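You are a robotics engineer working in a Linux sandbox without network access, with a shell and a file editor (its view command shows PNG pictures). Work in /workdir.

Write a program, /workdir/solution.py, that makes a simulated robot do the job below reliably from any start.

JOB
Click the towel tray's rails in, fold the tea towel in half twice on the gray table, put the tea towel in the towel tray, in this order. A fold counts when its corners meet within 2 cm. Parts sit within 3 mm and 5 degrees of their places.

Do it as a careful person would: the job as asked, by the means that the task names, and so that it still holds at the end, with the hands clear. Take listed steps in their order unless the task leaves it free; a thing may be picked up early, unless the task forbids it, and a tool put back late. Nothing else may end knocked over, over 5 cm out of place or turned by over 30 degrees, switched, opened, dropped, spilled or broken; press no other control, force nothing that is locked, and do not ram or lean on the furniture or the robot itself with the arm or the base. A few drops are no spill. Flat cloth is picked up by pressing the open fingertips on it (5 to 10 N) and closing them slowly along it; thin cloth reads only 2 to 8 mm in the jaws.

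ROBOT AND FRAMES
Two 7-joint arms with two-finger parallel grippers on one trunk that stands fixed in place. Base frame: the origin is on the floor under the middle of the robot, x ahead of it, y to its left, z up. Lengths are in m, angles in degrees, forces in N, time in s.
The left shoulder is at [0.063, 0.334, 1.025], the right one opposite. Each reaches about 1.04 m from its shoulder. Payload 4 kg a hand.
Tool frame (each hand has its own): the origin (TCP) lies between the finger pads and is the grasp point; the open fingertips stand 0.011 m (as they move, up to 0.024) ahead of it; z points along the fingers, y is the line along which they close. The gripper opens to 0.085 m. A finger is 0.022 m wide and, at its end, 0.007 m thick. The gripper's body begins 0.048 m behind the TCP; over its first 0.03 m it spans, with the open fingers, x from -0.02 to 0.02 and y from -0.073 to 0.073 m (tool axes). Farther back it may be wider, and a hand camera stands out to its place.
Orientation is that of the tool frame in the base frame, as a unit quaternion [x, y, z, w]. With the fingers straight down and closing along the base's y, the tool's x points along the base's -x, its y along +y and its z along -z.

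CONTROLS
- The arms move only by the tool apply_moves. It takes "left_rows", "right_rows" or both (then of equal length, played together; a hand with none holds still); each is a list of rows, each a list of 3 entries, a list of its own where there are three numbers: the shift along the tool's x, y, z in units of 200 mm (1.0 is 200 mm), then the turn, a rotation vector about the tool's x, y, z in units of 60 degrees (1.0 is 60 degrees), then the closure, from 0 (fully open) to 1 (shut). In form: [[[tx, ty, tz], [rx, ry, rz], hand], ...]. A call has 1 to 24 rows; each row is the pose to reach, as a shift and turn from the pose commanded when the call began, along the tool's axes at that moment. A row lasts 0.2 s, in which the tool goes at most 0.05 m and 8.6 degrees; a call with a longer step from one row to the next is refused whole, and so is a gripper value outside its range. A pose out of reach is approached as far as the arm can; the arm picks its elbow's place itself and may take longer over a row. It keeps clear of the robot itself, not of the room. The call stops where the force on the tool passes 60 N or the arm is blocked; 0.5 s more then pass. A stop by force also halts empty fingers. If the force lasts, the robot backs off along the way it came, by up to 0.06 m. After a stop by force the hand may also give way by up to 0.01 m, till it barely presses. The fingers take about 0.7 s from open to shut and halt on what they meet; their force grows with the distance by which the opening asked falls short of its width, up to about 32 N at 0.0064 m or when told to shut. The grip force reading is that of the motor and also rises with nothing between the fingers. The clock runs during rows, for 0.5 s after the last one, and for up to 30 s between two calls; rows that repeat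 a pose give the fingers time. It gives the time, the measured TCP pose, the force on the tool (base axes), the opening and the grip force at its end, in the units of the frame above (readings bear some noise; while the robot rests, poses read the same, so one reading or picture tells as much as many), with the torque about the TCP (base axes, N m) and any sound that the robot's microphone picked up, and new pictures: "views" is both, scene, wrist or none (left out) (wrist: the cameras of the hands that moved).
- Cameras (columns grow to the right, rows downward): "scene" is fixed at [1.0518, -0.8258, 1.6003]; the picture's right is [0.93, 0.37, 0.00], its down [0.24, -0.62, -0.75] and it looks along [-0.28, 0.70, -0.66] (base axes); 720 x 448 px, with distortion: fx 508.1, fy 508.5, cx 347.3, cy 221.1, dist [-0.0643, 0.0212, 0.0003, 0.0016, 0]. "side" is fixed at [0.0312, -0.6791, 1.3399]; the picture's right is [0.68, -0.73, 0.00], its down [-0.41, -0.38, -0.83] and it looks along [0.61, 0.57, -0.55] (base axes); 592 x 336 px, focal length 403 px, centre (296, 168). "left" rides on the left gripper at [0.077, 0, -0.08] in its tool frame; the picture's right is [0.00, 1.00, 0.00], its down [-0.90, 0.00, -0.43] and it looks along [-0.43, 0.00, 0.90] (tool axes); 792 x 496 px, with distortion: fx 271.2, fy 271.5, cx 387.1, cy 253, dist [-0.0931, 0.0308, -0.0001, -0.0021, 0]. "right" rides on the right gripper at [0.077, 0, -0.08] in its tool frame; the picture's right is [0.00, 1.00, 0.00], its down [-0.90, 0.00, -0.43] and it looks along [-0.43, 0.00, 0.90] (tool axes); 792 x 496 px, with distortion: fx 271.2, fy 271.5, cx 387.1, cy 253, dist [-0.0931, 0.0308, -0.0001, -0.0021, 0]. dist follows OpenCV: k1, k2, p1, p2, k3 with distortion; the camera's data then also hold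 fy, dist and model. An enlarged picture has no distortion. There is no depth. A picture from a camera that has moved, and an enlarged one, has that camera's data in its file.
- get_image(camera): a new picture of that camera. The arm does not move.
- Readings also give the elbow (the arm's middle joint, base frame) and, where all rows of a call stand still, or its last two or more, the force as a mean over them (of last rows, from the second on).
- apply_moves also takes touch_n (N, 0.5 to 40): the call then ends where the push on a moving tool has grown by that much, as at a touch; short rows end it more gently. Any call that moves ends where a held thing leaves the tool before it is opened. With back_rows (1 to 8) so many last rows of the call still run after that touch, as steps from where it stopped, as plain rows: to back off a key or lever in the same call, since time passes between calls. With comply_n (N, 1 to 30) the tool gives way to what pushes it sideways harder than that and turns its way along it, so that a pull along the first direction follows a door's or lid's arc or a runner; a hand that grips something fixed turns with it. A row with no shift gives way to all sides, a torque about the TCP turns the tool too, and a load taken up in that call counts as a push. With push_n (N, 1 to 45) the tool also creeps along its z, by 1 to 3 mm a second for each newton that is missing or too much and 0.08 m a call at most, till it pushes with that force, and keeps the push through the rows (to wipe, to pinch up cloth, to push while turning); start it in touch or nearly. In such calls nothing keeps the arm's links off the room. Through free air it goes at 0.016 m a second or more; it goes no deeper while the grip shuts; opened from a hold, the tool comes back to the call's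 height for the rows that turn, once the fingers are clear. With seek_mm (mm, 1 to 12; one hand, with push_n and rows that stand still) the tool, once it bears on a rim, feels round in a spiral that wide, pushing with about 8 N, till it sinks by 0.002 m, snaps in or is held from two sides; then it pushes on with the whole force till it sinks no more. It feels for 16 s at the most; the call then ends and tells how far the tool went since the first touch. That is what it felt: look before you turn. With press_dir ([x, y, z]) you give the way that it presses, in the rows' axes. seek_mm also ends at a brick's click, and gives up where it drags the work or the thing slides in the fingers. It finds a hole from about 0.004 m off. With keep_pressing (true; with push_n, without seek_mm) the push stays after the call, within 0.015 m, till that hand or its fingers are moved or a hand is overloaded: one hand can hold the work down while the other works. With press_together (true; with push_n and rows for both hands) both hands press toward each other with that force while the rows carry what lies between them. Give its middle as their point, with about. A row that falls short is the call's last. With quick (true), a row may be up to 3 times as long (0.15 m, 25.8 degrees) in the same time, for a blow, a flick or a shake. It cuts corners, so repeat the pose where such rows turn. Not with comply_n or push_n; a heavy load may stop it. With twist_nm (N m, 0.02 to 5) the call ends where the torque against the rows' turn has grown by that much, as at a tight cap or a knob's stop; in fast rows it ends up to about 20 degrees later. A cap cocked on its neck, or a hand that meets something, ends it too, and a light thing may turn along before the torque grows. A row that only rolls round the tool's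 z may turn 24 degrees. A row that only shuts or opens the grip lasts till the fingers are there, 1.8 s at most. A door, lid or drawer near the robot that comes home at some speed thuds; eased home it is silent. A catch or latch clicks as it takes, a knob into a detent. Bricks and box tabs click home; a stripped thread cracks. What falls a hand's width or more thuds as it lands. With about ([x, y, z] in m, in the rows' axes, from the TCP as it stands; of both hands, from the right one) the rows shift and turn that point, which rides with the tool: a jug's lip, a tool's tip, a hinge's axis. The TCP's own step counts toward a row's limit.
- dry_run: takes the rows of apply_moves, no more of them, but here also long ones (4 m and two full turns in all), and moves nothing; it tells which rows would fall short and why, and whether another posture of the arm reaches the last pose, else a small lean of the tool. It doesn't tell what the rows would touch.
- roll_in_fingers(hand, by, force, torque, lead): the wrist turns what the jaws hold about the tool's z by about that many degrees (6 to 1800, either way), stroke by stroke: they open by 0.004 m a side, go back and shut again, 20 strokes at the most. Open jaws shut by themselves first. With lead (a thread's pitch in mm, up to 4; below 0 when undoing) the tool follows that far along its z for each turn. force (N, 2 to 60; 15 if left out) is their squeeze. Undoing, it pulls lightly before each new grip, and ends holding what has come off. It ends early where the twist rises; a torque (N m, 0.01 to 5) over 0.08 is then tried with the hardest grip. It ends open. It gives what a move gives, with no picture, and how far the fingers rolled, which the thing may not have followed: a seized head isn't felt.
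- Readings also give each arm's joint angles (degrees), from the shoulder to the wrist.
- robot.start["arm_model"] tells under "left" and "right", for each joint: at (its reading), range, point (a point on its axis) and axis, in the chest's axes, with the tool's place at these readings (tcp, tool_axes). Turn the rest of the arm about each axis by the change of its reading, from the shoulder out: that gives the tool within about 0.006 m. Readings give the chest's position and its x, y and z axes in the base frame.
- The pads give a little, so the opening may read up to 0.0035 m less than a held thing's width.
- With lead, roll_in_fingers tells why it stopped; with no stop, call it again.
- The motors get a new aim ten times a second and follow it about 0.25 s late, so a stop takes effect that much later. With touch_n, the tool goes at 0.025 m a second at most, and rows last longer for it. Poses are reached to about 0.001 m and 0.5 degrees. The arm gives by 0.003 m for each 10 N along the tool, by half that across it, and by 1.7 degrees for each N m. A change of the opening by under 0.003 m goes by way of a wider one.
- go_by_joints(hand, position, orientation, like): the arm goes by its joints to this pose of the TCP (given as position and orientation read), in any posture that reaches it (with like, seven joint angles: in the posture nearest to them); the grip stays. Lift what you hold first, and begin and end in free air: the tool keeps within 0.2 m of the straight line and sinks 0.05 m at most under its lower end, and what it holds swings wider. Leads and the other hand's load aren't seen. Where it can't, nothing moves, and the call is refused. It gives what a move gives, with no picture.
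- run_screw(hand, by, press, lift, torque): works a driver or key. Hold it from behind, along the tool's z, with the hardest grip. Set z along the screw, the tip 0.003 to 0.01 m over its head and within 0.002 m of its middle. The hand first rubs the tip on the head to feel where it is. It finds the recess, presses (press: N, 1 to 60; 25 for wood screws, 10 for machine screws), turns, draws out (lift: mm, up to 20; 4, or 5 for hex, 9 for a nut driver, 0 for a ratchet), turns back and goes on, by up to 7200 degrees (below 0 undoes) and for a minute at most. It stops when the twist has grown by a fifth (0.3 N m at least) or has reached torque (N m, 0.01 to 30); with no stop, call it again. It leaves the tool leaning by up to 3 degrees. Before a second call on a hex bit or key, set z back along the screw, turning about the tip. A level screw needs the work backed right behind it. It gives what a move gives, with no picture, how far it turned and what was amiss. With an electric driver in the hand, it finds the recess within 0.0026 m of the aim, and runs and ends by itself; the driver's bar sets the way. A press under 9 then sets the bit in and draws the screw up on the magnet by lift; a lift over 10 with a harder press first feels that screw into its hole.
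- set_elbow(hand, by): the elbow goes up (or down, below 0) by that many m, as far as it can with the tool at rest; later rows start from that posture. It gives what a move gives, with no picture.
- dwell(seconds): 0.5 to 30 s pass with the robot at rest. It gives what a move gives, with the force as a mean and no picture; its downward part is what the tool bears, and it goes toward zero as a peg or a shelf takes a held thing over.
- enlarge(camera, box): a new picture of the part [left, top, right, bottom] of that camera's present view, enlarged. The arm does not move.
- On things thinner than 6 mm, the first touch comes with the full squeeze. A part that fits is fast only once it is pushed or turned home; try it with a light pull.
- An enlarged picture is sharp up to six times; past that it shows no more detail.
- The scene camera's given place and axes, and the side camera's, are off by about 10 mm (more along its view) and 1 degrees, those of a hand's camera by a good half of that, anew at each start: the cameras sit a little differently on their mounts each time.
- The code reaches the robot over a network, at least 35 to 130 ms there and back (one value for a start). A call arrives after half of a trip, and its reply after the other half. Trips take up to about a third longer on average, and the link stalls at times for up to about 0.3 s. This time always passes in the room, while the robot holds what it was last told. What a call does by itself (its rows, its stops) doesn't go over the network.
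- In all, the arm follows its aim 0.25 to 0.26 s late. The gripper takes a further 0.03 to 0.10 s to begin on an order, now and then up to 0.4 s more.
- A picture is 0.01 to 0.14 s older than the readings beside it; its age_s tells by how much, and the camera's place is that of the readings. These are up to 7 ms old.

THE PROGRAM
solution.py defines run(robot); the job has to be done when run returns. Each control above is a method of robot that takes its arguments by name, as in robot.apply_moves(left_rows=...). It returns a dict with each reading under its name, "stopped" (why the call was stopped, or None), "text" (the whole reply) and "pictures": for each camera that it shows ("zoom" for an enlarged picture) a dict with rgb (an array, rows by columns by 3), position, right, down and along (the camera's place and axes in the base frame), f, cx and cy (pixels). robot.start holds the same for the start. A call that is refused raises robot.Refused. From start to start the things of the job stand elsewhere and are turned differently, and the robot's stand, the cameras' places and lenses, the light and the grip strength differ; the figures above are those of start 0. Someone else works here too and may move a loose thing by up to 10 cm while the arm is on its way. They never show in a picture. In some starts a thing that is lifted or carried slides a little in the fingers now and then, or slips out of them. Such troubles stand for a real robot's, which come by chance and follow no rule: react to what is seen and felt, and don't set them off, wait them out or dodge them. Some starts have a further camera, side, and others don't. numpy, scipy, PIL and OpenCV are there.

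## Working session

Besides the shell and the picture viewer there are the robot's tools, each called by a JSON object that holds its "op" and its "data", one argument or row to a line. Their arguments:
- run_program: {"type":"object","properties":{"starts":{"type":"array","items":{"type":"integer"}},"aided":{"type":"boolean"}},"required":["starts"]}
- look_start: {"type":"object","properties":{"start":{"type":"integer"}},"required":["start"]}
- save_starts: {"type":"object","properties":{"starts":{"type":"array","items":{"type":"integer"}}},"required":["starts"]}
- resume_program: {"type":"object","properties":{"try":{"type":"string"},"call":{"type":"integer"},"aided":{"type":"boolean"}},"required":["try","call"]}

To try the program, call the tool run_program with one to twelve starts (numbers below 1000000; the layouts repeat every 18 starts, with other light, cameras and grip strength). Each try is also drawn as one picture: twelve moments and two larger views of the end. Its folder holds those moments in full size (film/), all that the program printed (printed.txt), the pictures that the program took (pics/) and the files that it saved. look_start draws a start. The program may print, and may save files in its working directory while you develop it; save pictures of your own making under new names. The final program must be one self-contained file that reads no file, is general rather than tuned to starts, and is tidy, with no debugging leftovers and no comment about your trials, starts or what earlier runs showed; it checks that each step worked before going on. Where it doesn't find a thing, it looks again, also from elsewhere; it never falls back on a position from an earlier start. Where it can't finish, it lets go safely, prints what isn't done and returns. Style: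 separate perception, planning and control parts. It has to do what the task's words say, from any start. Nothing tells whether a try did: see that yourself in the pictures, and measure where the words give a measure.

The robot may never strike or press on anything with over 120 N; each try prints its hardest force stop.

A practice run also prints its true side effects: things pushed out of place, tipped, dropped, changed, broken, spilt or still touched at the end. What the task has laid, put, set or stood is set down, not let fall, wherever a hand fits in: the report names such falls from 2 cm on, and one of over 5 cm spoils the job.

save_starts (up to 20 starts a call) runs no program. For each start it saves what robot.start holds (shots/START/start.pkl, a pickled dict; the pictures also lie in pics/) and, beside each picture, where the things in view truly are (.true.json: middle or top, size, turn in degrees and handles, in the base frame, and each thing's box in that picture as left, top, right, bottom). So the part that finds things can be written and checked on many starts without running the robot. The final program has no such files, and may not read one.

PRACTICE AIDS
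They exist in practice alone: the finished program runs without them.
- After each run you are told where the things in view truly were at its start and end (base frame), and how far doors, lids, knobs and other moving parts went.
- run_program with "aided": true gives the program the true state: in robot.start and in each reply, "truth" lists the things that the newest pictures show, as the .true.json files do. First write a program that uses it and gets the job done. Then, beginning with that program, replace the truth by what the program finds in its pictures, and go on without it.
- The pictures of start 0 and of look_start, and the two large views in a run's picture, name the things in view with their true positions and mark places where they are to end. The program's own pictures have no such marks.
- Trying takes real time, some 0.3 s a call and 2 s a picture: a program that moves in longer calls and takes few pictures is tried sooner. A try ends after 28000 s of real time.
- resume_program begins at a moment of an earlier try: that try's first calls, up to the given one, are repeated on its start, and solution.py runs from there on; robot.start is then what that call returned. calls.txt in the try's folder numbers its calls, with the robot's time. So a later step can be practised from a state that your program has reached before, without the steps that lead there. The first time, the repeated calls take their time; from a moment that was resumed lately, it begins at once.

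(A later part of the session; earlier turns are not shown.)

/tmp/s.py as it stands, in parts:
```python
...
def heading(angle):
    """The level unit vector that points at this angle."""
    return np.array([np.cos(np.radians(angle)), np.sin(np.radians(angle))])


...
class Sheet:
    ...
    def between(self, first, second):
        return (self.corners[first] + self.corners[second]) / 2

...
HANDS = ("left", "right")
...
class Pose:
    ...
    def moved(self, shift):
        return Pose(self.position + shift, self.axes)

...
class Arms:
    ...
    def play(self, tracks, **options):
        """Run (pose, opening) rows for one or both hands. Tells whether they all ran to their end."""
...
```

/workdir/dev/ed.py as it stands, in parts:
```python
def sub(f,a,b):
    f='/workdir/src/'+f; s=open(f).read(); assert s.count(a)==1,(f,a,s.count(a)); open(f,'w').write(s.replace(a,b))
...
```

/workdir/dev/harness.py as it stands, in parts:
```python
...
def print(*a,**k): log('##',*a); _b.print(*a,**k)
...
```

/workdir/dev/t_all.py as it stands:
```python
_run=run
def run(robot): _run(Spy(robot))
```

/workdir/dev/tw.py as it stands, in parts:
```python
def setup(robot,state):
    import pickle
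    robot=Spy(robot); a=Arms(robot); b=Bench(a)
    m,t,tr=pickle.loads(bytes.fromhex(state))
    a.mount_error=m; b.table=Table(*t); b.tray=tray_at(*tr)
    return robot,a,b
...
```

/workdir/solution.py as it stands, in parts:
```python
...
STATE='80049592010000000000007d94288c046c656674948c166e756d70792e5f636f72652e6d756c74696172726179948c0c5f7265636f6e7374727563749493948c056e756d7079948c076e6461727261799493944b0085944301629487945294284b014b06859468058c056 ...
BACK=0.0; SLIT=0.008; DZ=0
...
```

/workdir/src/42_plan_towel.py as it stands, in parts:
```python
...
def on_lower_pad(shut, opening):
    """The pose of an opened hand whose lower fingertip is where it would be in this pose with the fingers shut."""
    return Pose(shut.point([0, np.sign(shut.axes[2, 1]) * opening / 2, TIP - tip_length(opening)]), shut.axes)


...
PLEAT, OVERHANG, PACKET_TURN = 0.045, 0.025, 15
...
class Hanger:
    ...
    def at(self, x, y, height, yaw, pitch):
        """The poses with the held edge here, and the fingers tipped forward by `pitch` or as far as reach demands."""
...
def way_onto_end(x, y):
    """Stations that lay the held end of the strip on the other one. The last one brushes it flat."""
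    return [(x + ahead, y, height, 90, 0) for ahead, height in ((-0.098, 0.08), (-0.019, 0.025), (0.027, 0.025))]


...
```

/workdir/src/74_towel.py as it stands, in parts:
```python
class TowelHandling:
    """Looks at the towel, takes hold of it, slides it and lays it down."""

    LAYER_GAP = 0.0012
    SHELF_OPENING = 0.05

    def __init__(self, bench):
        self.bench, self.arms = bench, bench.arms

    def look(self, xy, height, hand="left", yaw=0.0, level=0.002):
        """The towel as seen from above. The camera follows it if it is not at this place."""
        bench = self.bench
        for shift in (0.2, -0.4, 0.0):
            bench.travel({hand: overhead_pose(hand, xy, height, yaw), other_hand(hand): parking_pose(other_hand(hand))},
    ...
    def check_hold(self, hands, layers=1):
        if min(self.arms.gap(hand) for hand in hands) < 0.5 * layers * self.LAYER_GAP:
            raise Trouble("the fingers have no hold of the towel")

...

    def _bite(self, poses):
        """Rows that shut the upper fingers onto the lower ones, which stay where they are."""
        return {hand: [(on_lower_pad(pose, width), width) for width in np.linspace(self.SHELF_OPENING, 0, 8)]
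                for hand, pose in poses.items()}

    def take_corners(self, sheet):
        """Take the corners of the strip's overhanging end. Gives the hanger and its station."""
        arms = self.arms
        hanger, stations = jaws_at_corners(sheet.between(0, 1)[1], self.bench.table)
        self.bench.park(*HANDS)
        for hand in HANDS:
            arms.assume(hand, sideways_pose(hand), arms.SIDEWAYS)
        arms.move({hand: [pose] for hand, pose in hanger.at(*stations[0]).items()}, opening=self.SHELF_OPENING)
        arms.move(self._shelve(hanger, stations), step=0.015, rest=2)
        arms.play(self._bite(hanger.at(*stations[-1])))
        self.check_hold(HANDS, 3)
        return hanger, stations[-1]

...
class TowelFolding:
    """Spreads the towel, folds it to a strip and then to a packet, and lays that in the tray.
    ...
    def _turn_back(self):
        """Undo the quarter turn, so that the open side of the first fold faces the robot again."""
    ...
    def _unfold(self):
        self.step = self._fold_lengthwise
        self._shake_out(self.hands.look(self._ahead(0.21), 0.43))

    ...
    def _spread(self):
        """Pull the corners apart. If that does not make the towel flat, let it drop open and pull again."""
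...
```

{"op": "resume_program", "data": {
  "try": "102_start1061",
  "call": 373,
  "aided": true
}}

```text
start 1061: the program ran to its end; ended at 840 s after 24 calls; force stops 0; side effects: none; picture: runs/106_start1061/film.png
truly, at the start (base frame, m): long rail middle [0.663, 0.469, 0.757], turned 77.0 degrees; long rail middle [0.706, 0.255, 0.757], turned -80.0 degrees; short rail middle [0.625, 0.347, 0.757], turned 12.0 degrees; short rail middle [0.724, -0.122, 0.757], turned -156.0 degrees; tea towel middle [0.777, 0.104, 0.758], its own corners [[0.686, 0.204, 0.741], [0.706, 0.049, 0.741], [0.901, 0.025, 0.742], [0.873, 0.233, 0.742]], 23% lying open; gray table top [0.845, 0.025, 0.74], turned -90.0 degrees; towel tray top [0.71, -0.35, 0.749], turned -90.0 degrees; towel tray middle [0.71, -0.35, 0.747], turned -90.0 degrees; door lever middle [0.339, 0.622, 1.021], turned to -0.0 degrees (shut 0.0, open 40.0)
truly, at the end (base frame, m): long rail middle [0.709, -0.226, 0.766], turned 90.0 degrees; long rail middle [0.708, -0.476, 0.766], turned -90.0 degrees; short rail middle [0.859, -0.352, 0.766], turned -90.0 degrees; short rail middle [0.559, -0.35, 0.766], turned -90.0 degrees; tea towel middle [0.718, -0.349, 0.752], its own corners [[0.589, -0.293, 0.75], [0.615, -0.258, 0.752], [0.614, -0.256, 0.75], [0.589, -0.293, 0.752]], 28% lying open; gray table top [0.845, 0.025, 0.74], turned -90.0 degrees; towel tray top [0.709, -0.351, 0.749], turned -90.0 degrees; towel tray middle [0.709, -0.351, 0.747], turned -90.0 degrees; door lever middle [0.339, 0.622, 1.021], turned to -0.0 degrees (shut 0.0, open 40.0)
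truly, parts that move: door lever turns from 0 (shut) to 40 (open) degrees: -0 at the start, -0 to -0 on the way, -0 at the end
table max 11 0-1 [10 -2 -6] 2-1 [2 1 2] 3-0 [-3  0 -1] gaps [0.0806, 0.0502]
hang max 30 0-1 [  8 -18 -21] 2-1 [4 4 0] 3-0 [-6 -2  4] gaps [0.0806, 0.0033]
its outline is uneven, so its corners may not meet
tray max 44 0-1 [-26 -35  -2] 2-1 [-1  2 -2] 3-0 [0 0 2] gaps [0.0847, 0.0854]
```

```bash
cd /workdir; ls runs/105_start1061 runs/106_start1061 | grep '^p[0-9]' | tr '\n' ' '
```

```text
p002_scene.pkl p004_right.pkl p005_scene.pkl p010_scene.pkl p012_left.pkl p019_right.pkl p021_right.pkl p023_right.pkl p024_right.pkl p002_scene.pkl p004_right.pkl p005_scene.pkl p010_scene.pkl p012_left.pkl p019_right.pkl p021_right.pkl p023_right.pkl p024_right.pkl 
```

```bash
cd /workdir; (echo "BACK=0.014; SLIT=0.007; DZ=0.002"; cat dev/r_bite.py) | ./mkt 101_start1061
```

```text
(no output)
```

{"op": "resume_program", "data": {
  "try": "102_start1061",
  "call": 373,
  "aided": true
}}

```text
start 1061: the program ran to its end; ended at 840 s after 24 calls; force stops 0; side effects: none; picture: runs/107_start1061/film.png
truly, at the start (base frame, m): long rail middle [0.663, 0.469, 0.757], turned 77.0 degrees; long rail middle [0.706, 0.255, 0.757], turned -80.0 degrees; short rail middle [0.625, 0.347, 0.757], turned 12.0 degrees; short rail middle [0.724, -0.122, 0.757], turned -156.0 degrees; tea towel middle [0.777, 0.104, 0.758], its own corners [[0.686, 0.204, 0.741], [0.706, 0.049, 0.741], [0.901, 0.025, 0.742], [0.873, 0.233, 0.742]], 23% lying open; gray table top [0.845, 0.025, 0.74], turned -90.0 degrees; towel tray top [0.71, -0.35, 0.749], turned -90.0 degrees; towel tray middle [0.71, -0.35, 0.747], turned -90.0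 degrees; door lever middle [0.339, 0.622, 1.021], turned to -0.0 degrees (shut 0.0, open 40.0)
truly, at the end (base frame, m): long rail middle [0.709, -0.226, 0.766], turned 90.0 degrees; long rail middle [0.708, -0.476, 0.766], turned -90.0 degrees; short rail middle [0.859, -0.352, 0.766], turned -90.0 degrees; short rail middle [0.559, -0.35, 0.766], turned -90.0 degrees; tea towel middle [0.718, -0.347, 0.753], its own corners [[0.596, -0.274, 0.751], [0.61, -0.269, 0.752], [0.61, -0.264, 0.75], [0.596, -0.277, 0.753]], 27% lying open; gray table top [0.845, 0.025, 0.74], turned -90.0 degrees; towel tray top [0.709, -0.351, 0.749], turned -90.0 degrees; towel tray middle [0.709, -0.351, 0.747], turned -90.0 degrees; door lever middle [0.339, 0.622, 1.021], turned to -0.0 degrees (shut 0.0, open 40.0)
truly, parts that move: door lever turns from 0 (shut) to 40 (open) degrees: -0 at the start, -0 to -0 on the way, -0 at the end
table max 11 0-1 [10 -2 -6] 2-1 [2 1 2] 3-0 [-3  0 -1] gaps [0.0806, 0.0502]
hang max 36 0-1 [-15  -4 -10] 2-1 [ 7 12  4] 3-0 [-1 -9  1] gaps [0.081, 0.0036]
tray max 19 0-1 [-14  -5  -1] 2-1 [ 0  5 -2] 3-0 [ 0 -3  2] gaps [0.0855, 0.0851]
```

```bash
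cd /workdir; ./raw 3 600 106_start1061:4,5,19 105_start1061:4,5,19 107_start1061:4,5,19
```

```text
(no output)
```

View /workdir/v/m.png

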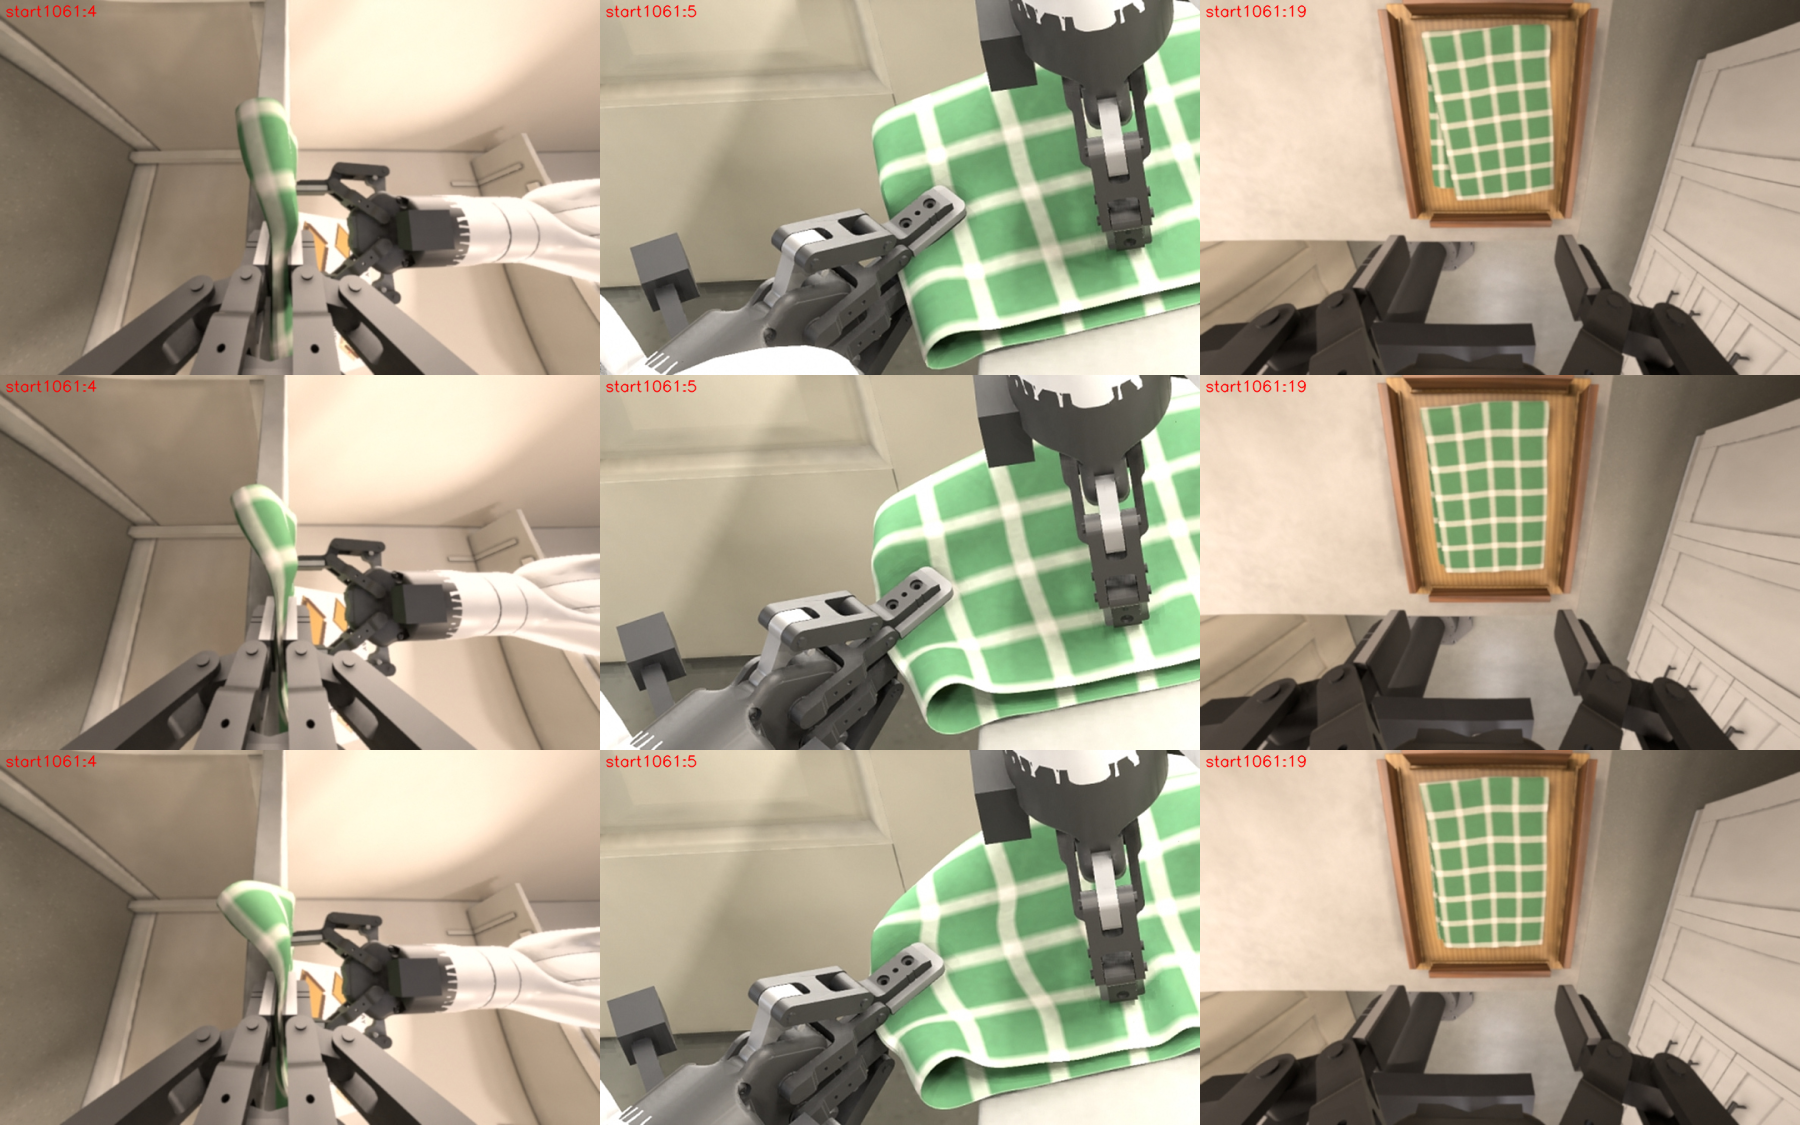

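```bash
cd /workdir; for r in 105 106 107; do awk '$1==3' runs/${r}_start1061/log.txt | cut -c1-150; done; PYTHONPATH=dev python3 - <<'E'
from ed import *
between('74_towel.py','    def _bite','    def take_corners','''    def _bite(self, poses, opening=0.0):
        """Lower the upper fingers toward the lower ones, which stay where they are."""
        self.arms.play({hand: [(on_lower_pad(pose, width), width) for width in np.linspace(self.SHELF_OPENING, opening, 8)]
                        for hand, pose in poses.items()})

    def _bite_taut(self, pose):
        """Bite the packet's fold. The jaws first draw along it nearly shut, since slack in one half would skew it."""
        self._bite({"right": pose}, self.SLIT)
        drawn = [pose.moved(-back * np.append(heading(PACKET_TURN), 0)) for back in (0.003, 0.006, 0.009, 0.009)]
        self.arms.play({"right": [(on_lower_pad(step, self.SLIT), self.SLIT) for step in drawn]
                        + [(on_lower_pad(drawn[-1], self.SLIT / 2), 0.0)] * 5})

''')
sub('74_towel.py','''        arms.play(self._bite(hanger.at(*stations[-1])))
        self.check_hold(HANDS, 3)''','''        self._bite(hanger.at(*stations[-1]))
        self.check_hold(HANDS, 3)''')
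sub('74_towel.py','''        arms.play(self._bite(hanger.at(*stations[-1])))
        if self.propped''','''        self._bite_taut(hanger.at(*stations[-1])["right"])
        if self.propped''')
sub('74_towel.py','''    SHELF_OPENING = 0.05
''','''    SHELF_OPENING, SLIT = 0.05, 0.008
''')
sub('42_plan_towel.py','(-0.098, 0.08), (-0.019, 0.025), (0.027, 0.025)','(-0.097, 0.08), (-0.018, 0.025), (0.028, 0.025)')
E
cat src/*.py > /tmp/s.py; python3 dev/undef.py /tmp/s.py
cat > dev/r_unf.py <<'E'
def run(robot):
    robot,arms,bench=setup(robot,STATE); bench.filled_seats={0,1,2,3}; t=TowelFolding(bench)
    try:
        if BACK: t._turn_back()
        t._unfold(); t._spread()
    except Trouble as e: print(e)
E
(echo "BACK=0"; cat dev/r_unf.py) | ./mkt 101_start1061
```

```text
3 t=794/29  R [0.4572,0.0803,0.7396] F[1.9,0.0,0.6] g0.004 J[15,101,-29,117,33,-109,135] 
3 t=794/35  R [0.4639,0.083,0.7386] F[0.7,-0.1,-0.2] g0.0085 J[18,99,-26,116,30,-109,131] 
3 t=794/29  R [0.4531,0.0784,0.7418] F[4.1,1.2,0.1] g0.0036 J[16,101,-29,117,32,-110,136] 
undefined set()
once []
long [] 2208
```

{"op": "resume_program", "data": {
  "try": "101_start1061",
  "call": 339,
  "aided": true
}}

```text
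start 1061: the program ran to its end; ended at 843 s after 61 calls; force stops 0; side effects: none; picture: runs/108_start1061/film.png
truly, at the start (base frame, m): long rail middle [0.663, 0.469, 0.757], turned 77.0 degrees; long rail middle [0.706, 0.255, 0.757], turned -80.0 degrees; short rail middle [0.625, 0.347, 0.757], turned 12.0 degrees; short rail middle [0.724, -0.122, 0.757], turned -156.0 degrees; tea towel middle [0.777, 0.104, 0.758], its own corners [[0.686, 0.204, 0.741], [0.706, 0.049, 0.741], [0.901, 0.025, 0.742], [0.873, 0.233, 0.742]], 23% lying open; gray table top [0.845, 0.025, 0.74], turned -90.0 degrees; towel tray top [0.71, -0.35, 0.749], turned -90.0 degrees; towel tray middle [0.71, -0.35, 0.747], turned -90.0 degrees; door lever middle [0.339, 0.622, 1.021], turned to -0.0 degrees (shut 0.0, open 40.0)
truly, at the end (base frame, m): long rail middle [0.709, -0.226, 0.766], turned 90.0 degrees; long rail middle [0.708, -0.476, 0.766], turned -90.0 degrees; short rail middle [0.859, -0.352, 0.766], turned -90.0 degrees; short rail middle [0.559, -0.35, 0.766], turned -90.0 degrees; tea towel middle [0.797, 0.085, 0.747], its own corners [[0.762, 0.308, 0.741], [0.715, -0.14, 0.741], [0.74, -0.111, 0.741], [0.869, 0.316, 0.744]], 42% lying open; gray table top [0.845, 0.025, 0.74], turned -90.0 degrees; towel tray top [0.709, -0.351, 0.749], turned -90.0 degrees; towel tray middle [0.709, -0.351, 0.747], turned -90.0 degrees; towel tray leaflet middle [1.015, 0.011, 0.873], turned -94.0 degrees
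truly, parts that move: door lever turns from 0 (shut) to 40 (open) degrees: -0 at the start, -0 to -0 on the way, -0 at the end
a pose was out of reach
```

```bash
cd /workdir; ./tws 108_start1061; grep push_n runs/108_start1061/log.txt | head -1 | cut -c1-250; ./all 4 480 108_start1061
```

```text
108_start1061 03 12 03 12 03 12 03 12 1s 32 03 12 03 12 03 12 03 1s 
  p60 f0 [0.451 0.473 0.151 0.144 0.486 0.483] rag 0.016 open 0.42
5 t=712/68 {'push_n': 6} L [0.6436,0.3109,0.7664] F[-1.5,0.6,5.6] g0.0044 J[11,54,19,76,-19,52,105] | R [0.6207,-0.0911,0.7665] F[0.3,-0.4,5.9] g0.0069 J[13,59,-21,67,22,57,49] 
```

View /workdir/v/m.png

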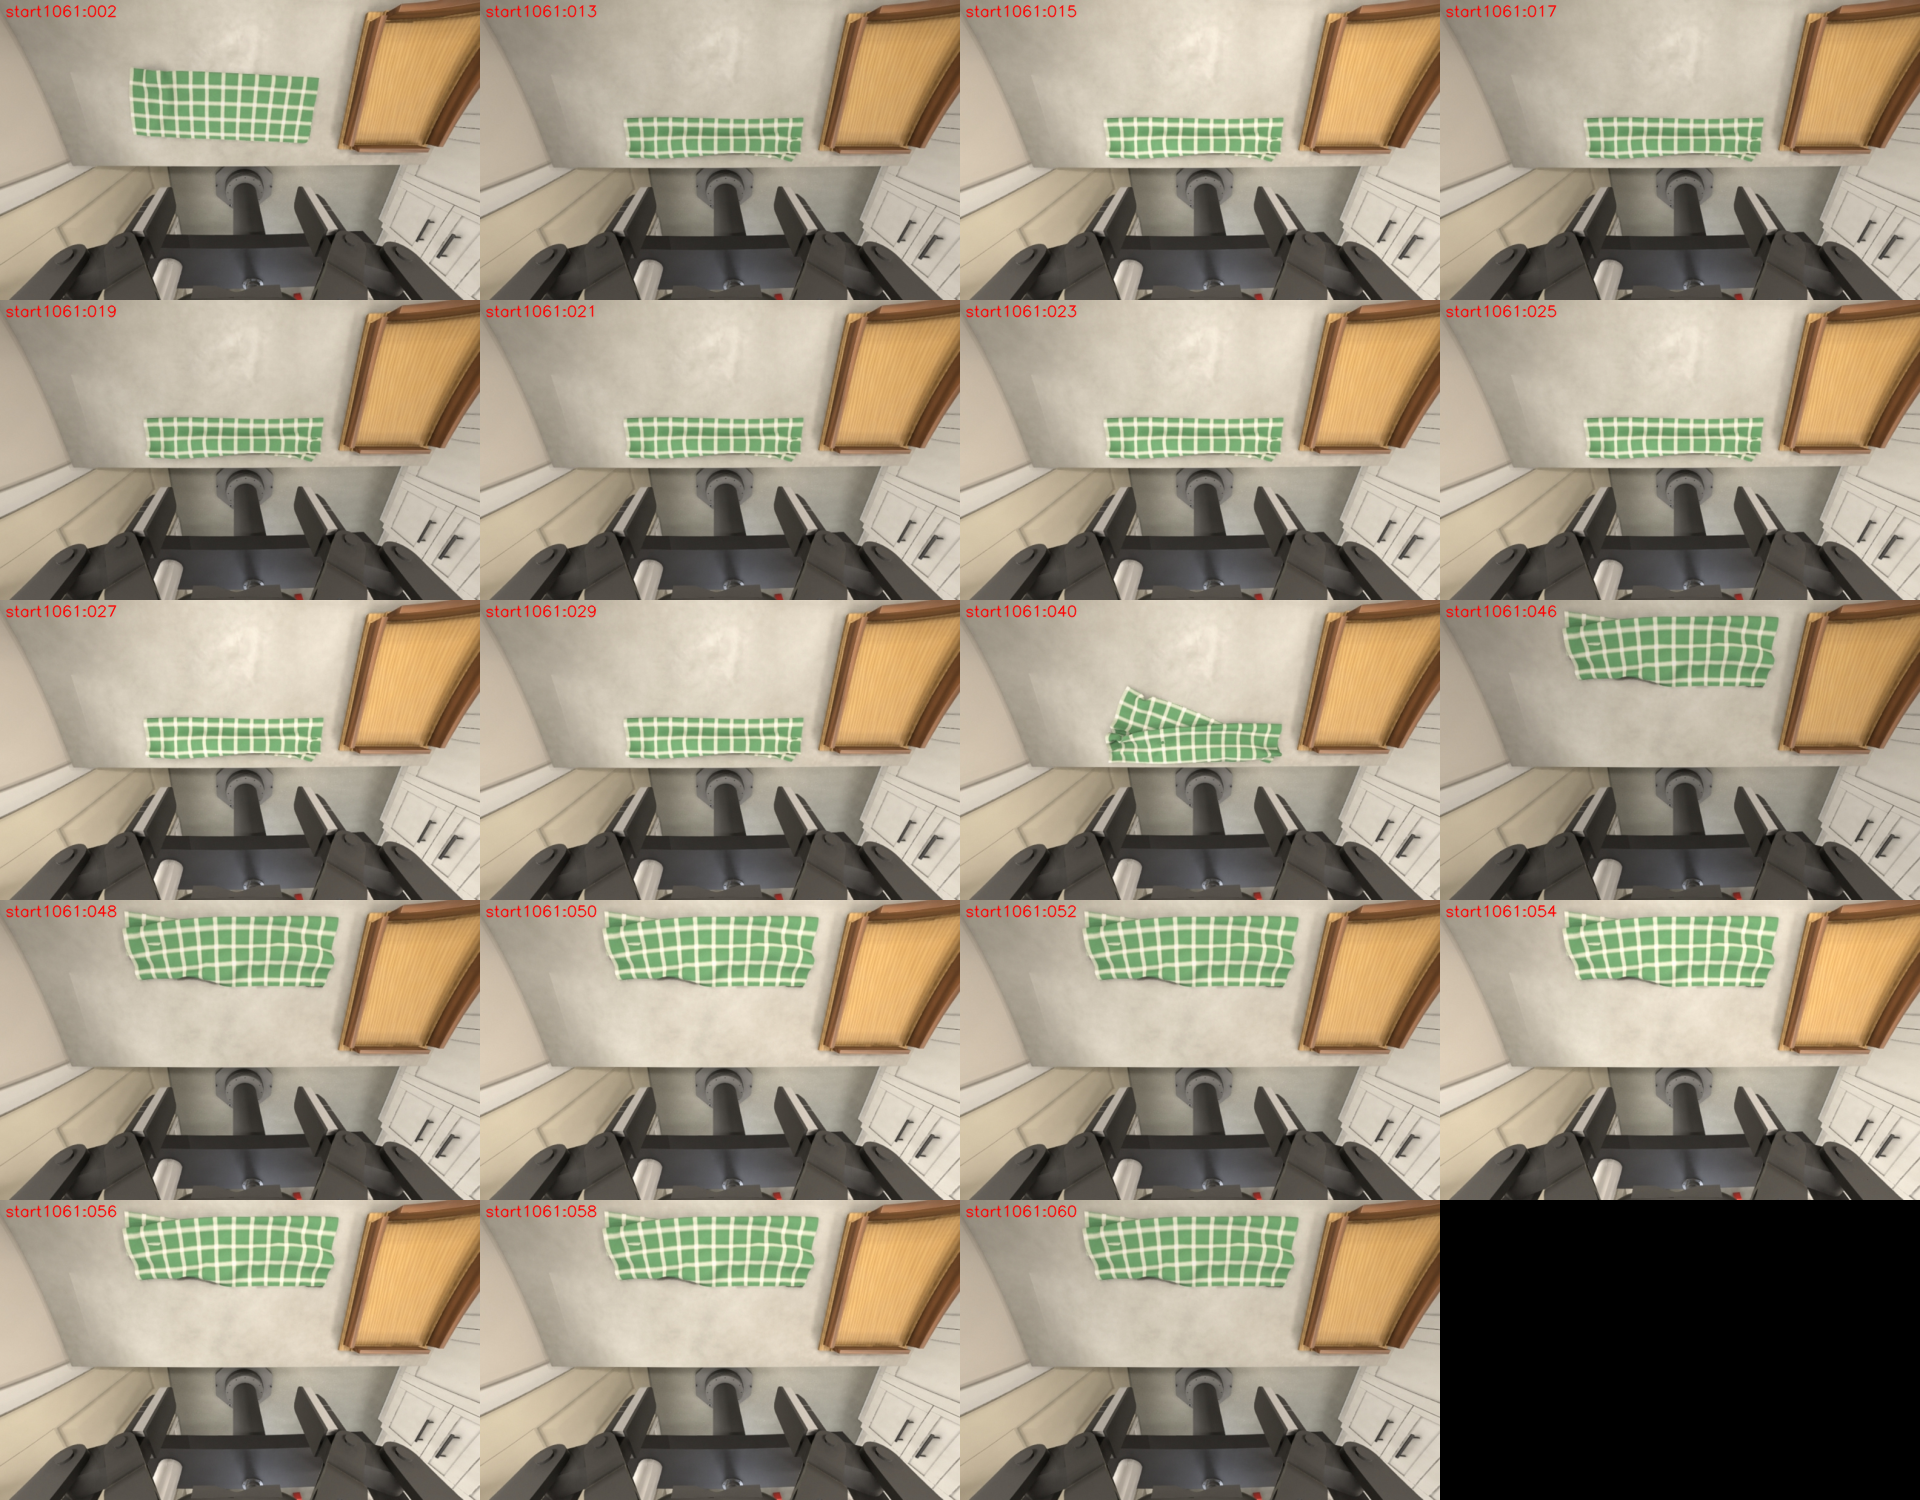

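```bash
cd /workdir; grep -l "no hold of the towel" runs/*/log.txt | tr '\n' ' '; echo; grep -h -o "the [a-z ]*left the [a-z ]*\|[a-z ]*slip[a-z ]*" runs/09[45]*/log.txt runs/101*/log.txt | sort | uniq -c; for f in runs/101*/log.txt; do grep "push_n': 6}" $f | grep " | " | tail -1 | grep -o "g0\.[0-9]*" | tr '\n' ' '; done; cat dev/t_all.py | ./mk
```

```text
runs/081_start12/log.txt runs/081_start16/log.txt 
     49 the held thing left the tool
g0.0042 g0.0043 g0.0023 g0.0024 g0.0023 g0.0024 g0.0025 g0.0025 g0.0022 g0.0022 g0.0061 g0.0079 g0.0024 g0.0063 g0.0026 g0.0024 g0.0026 g0.0024 g0.0026 g0.0026 g0.0024 g0.0025 
```

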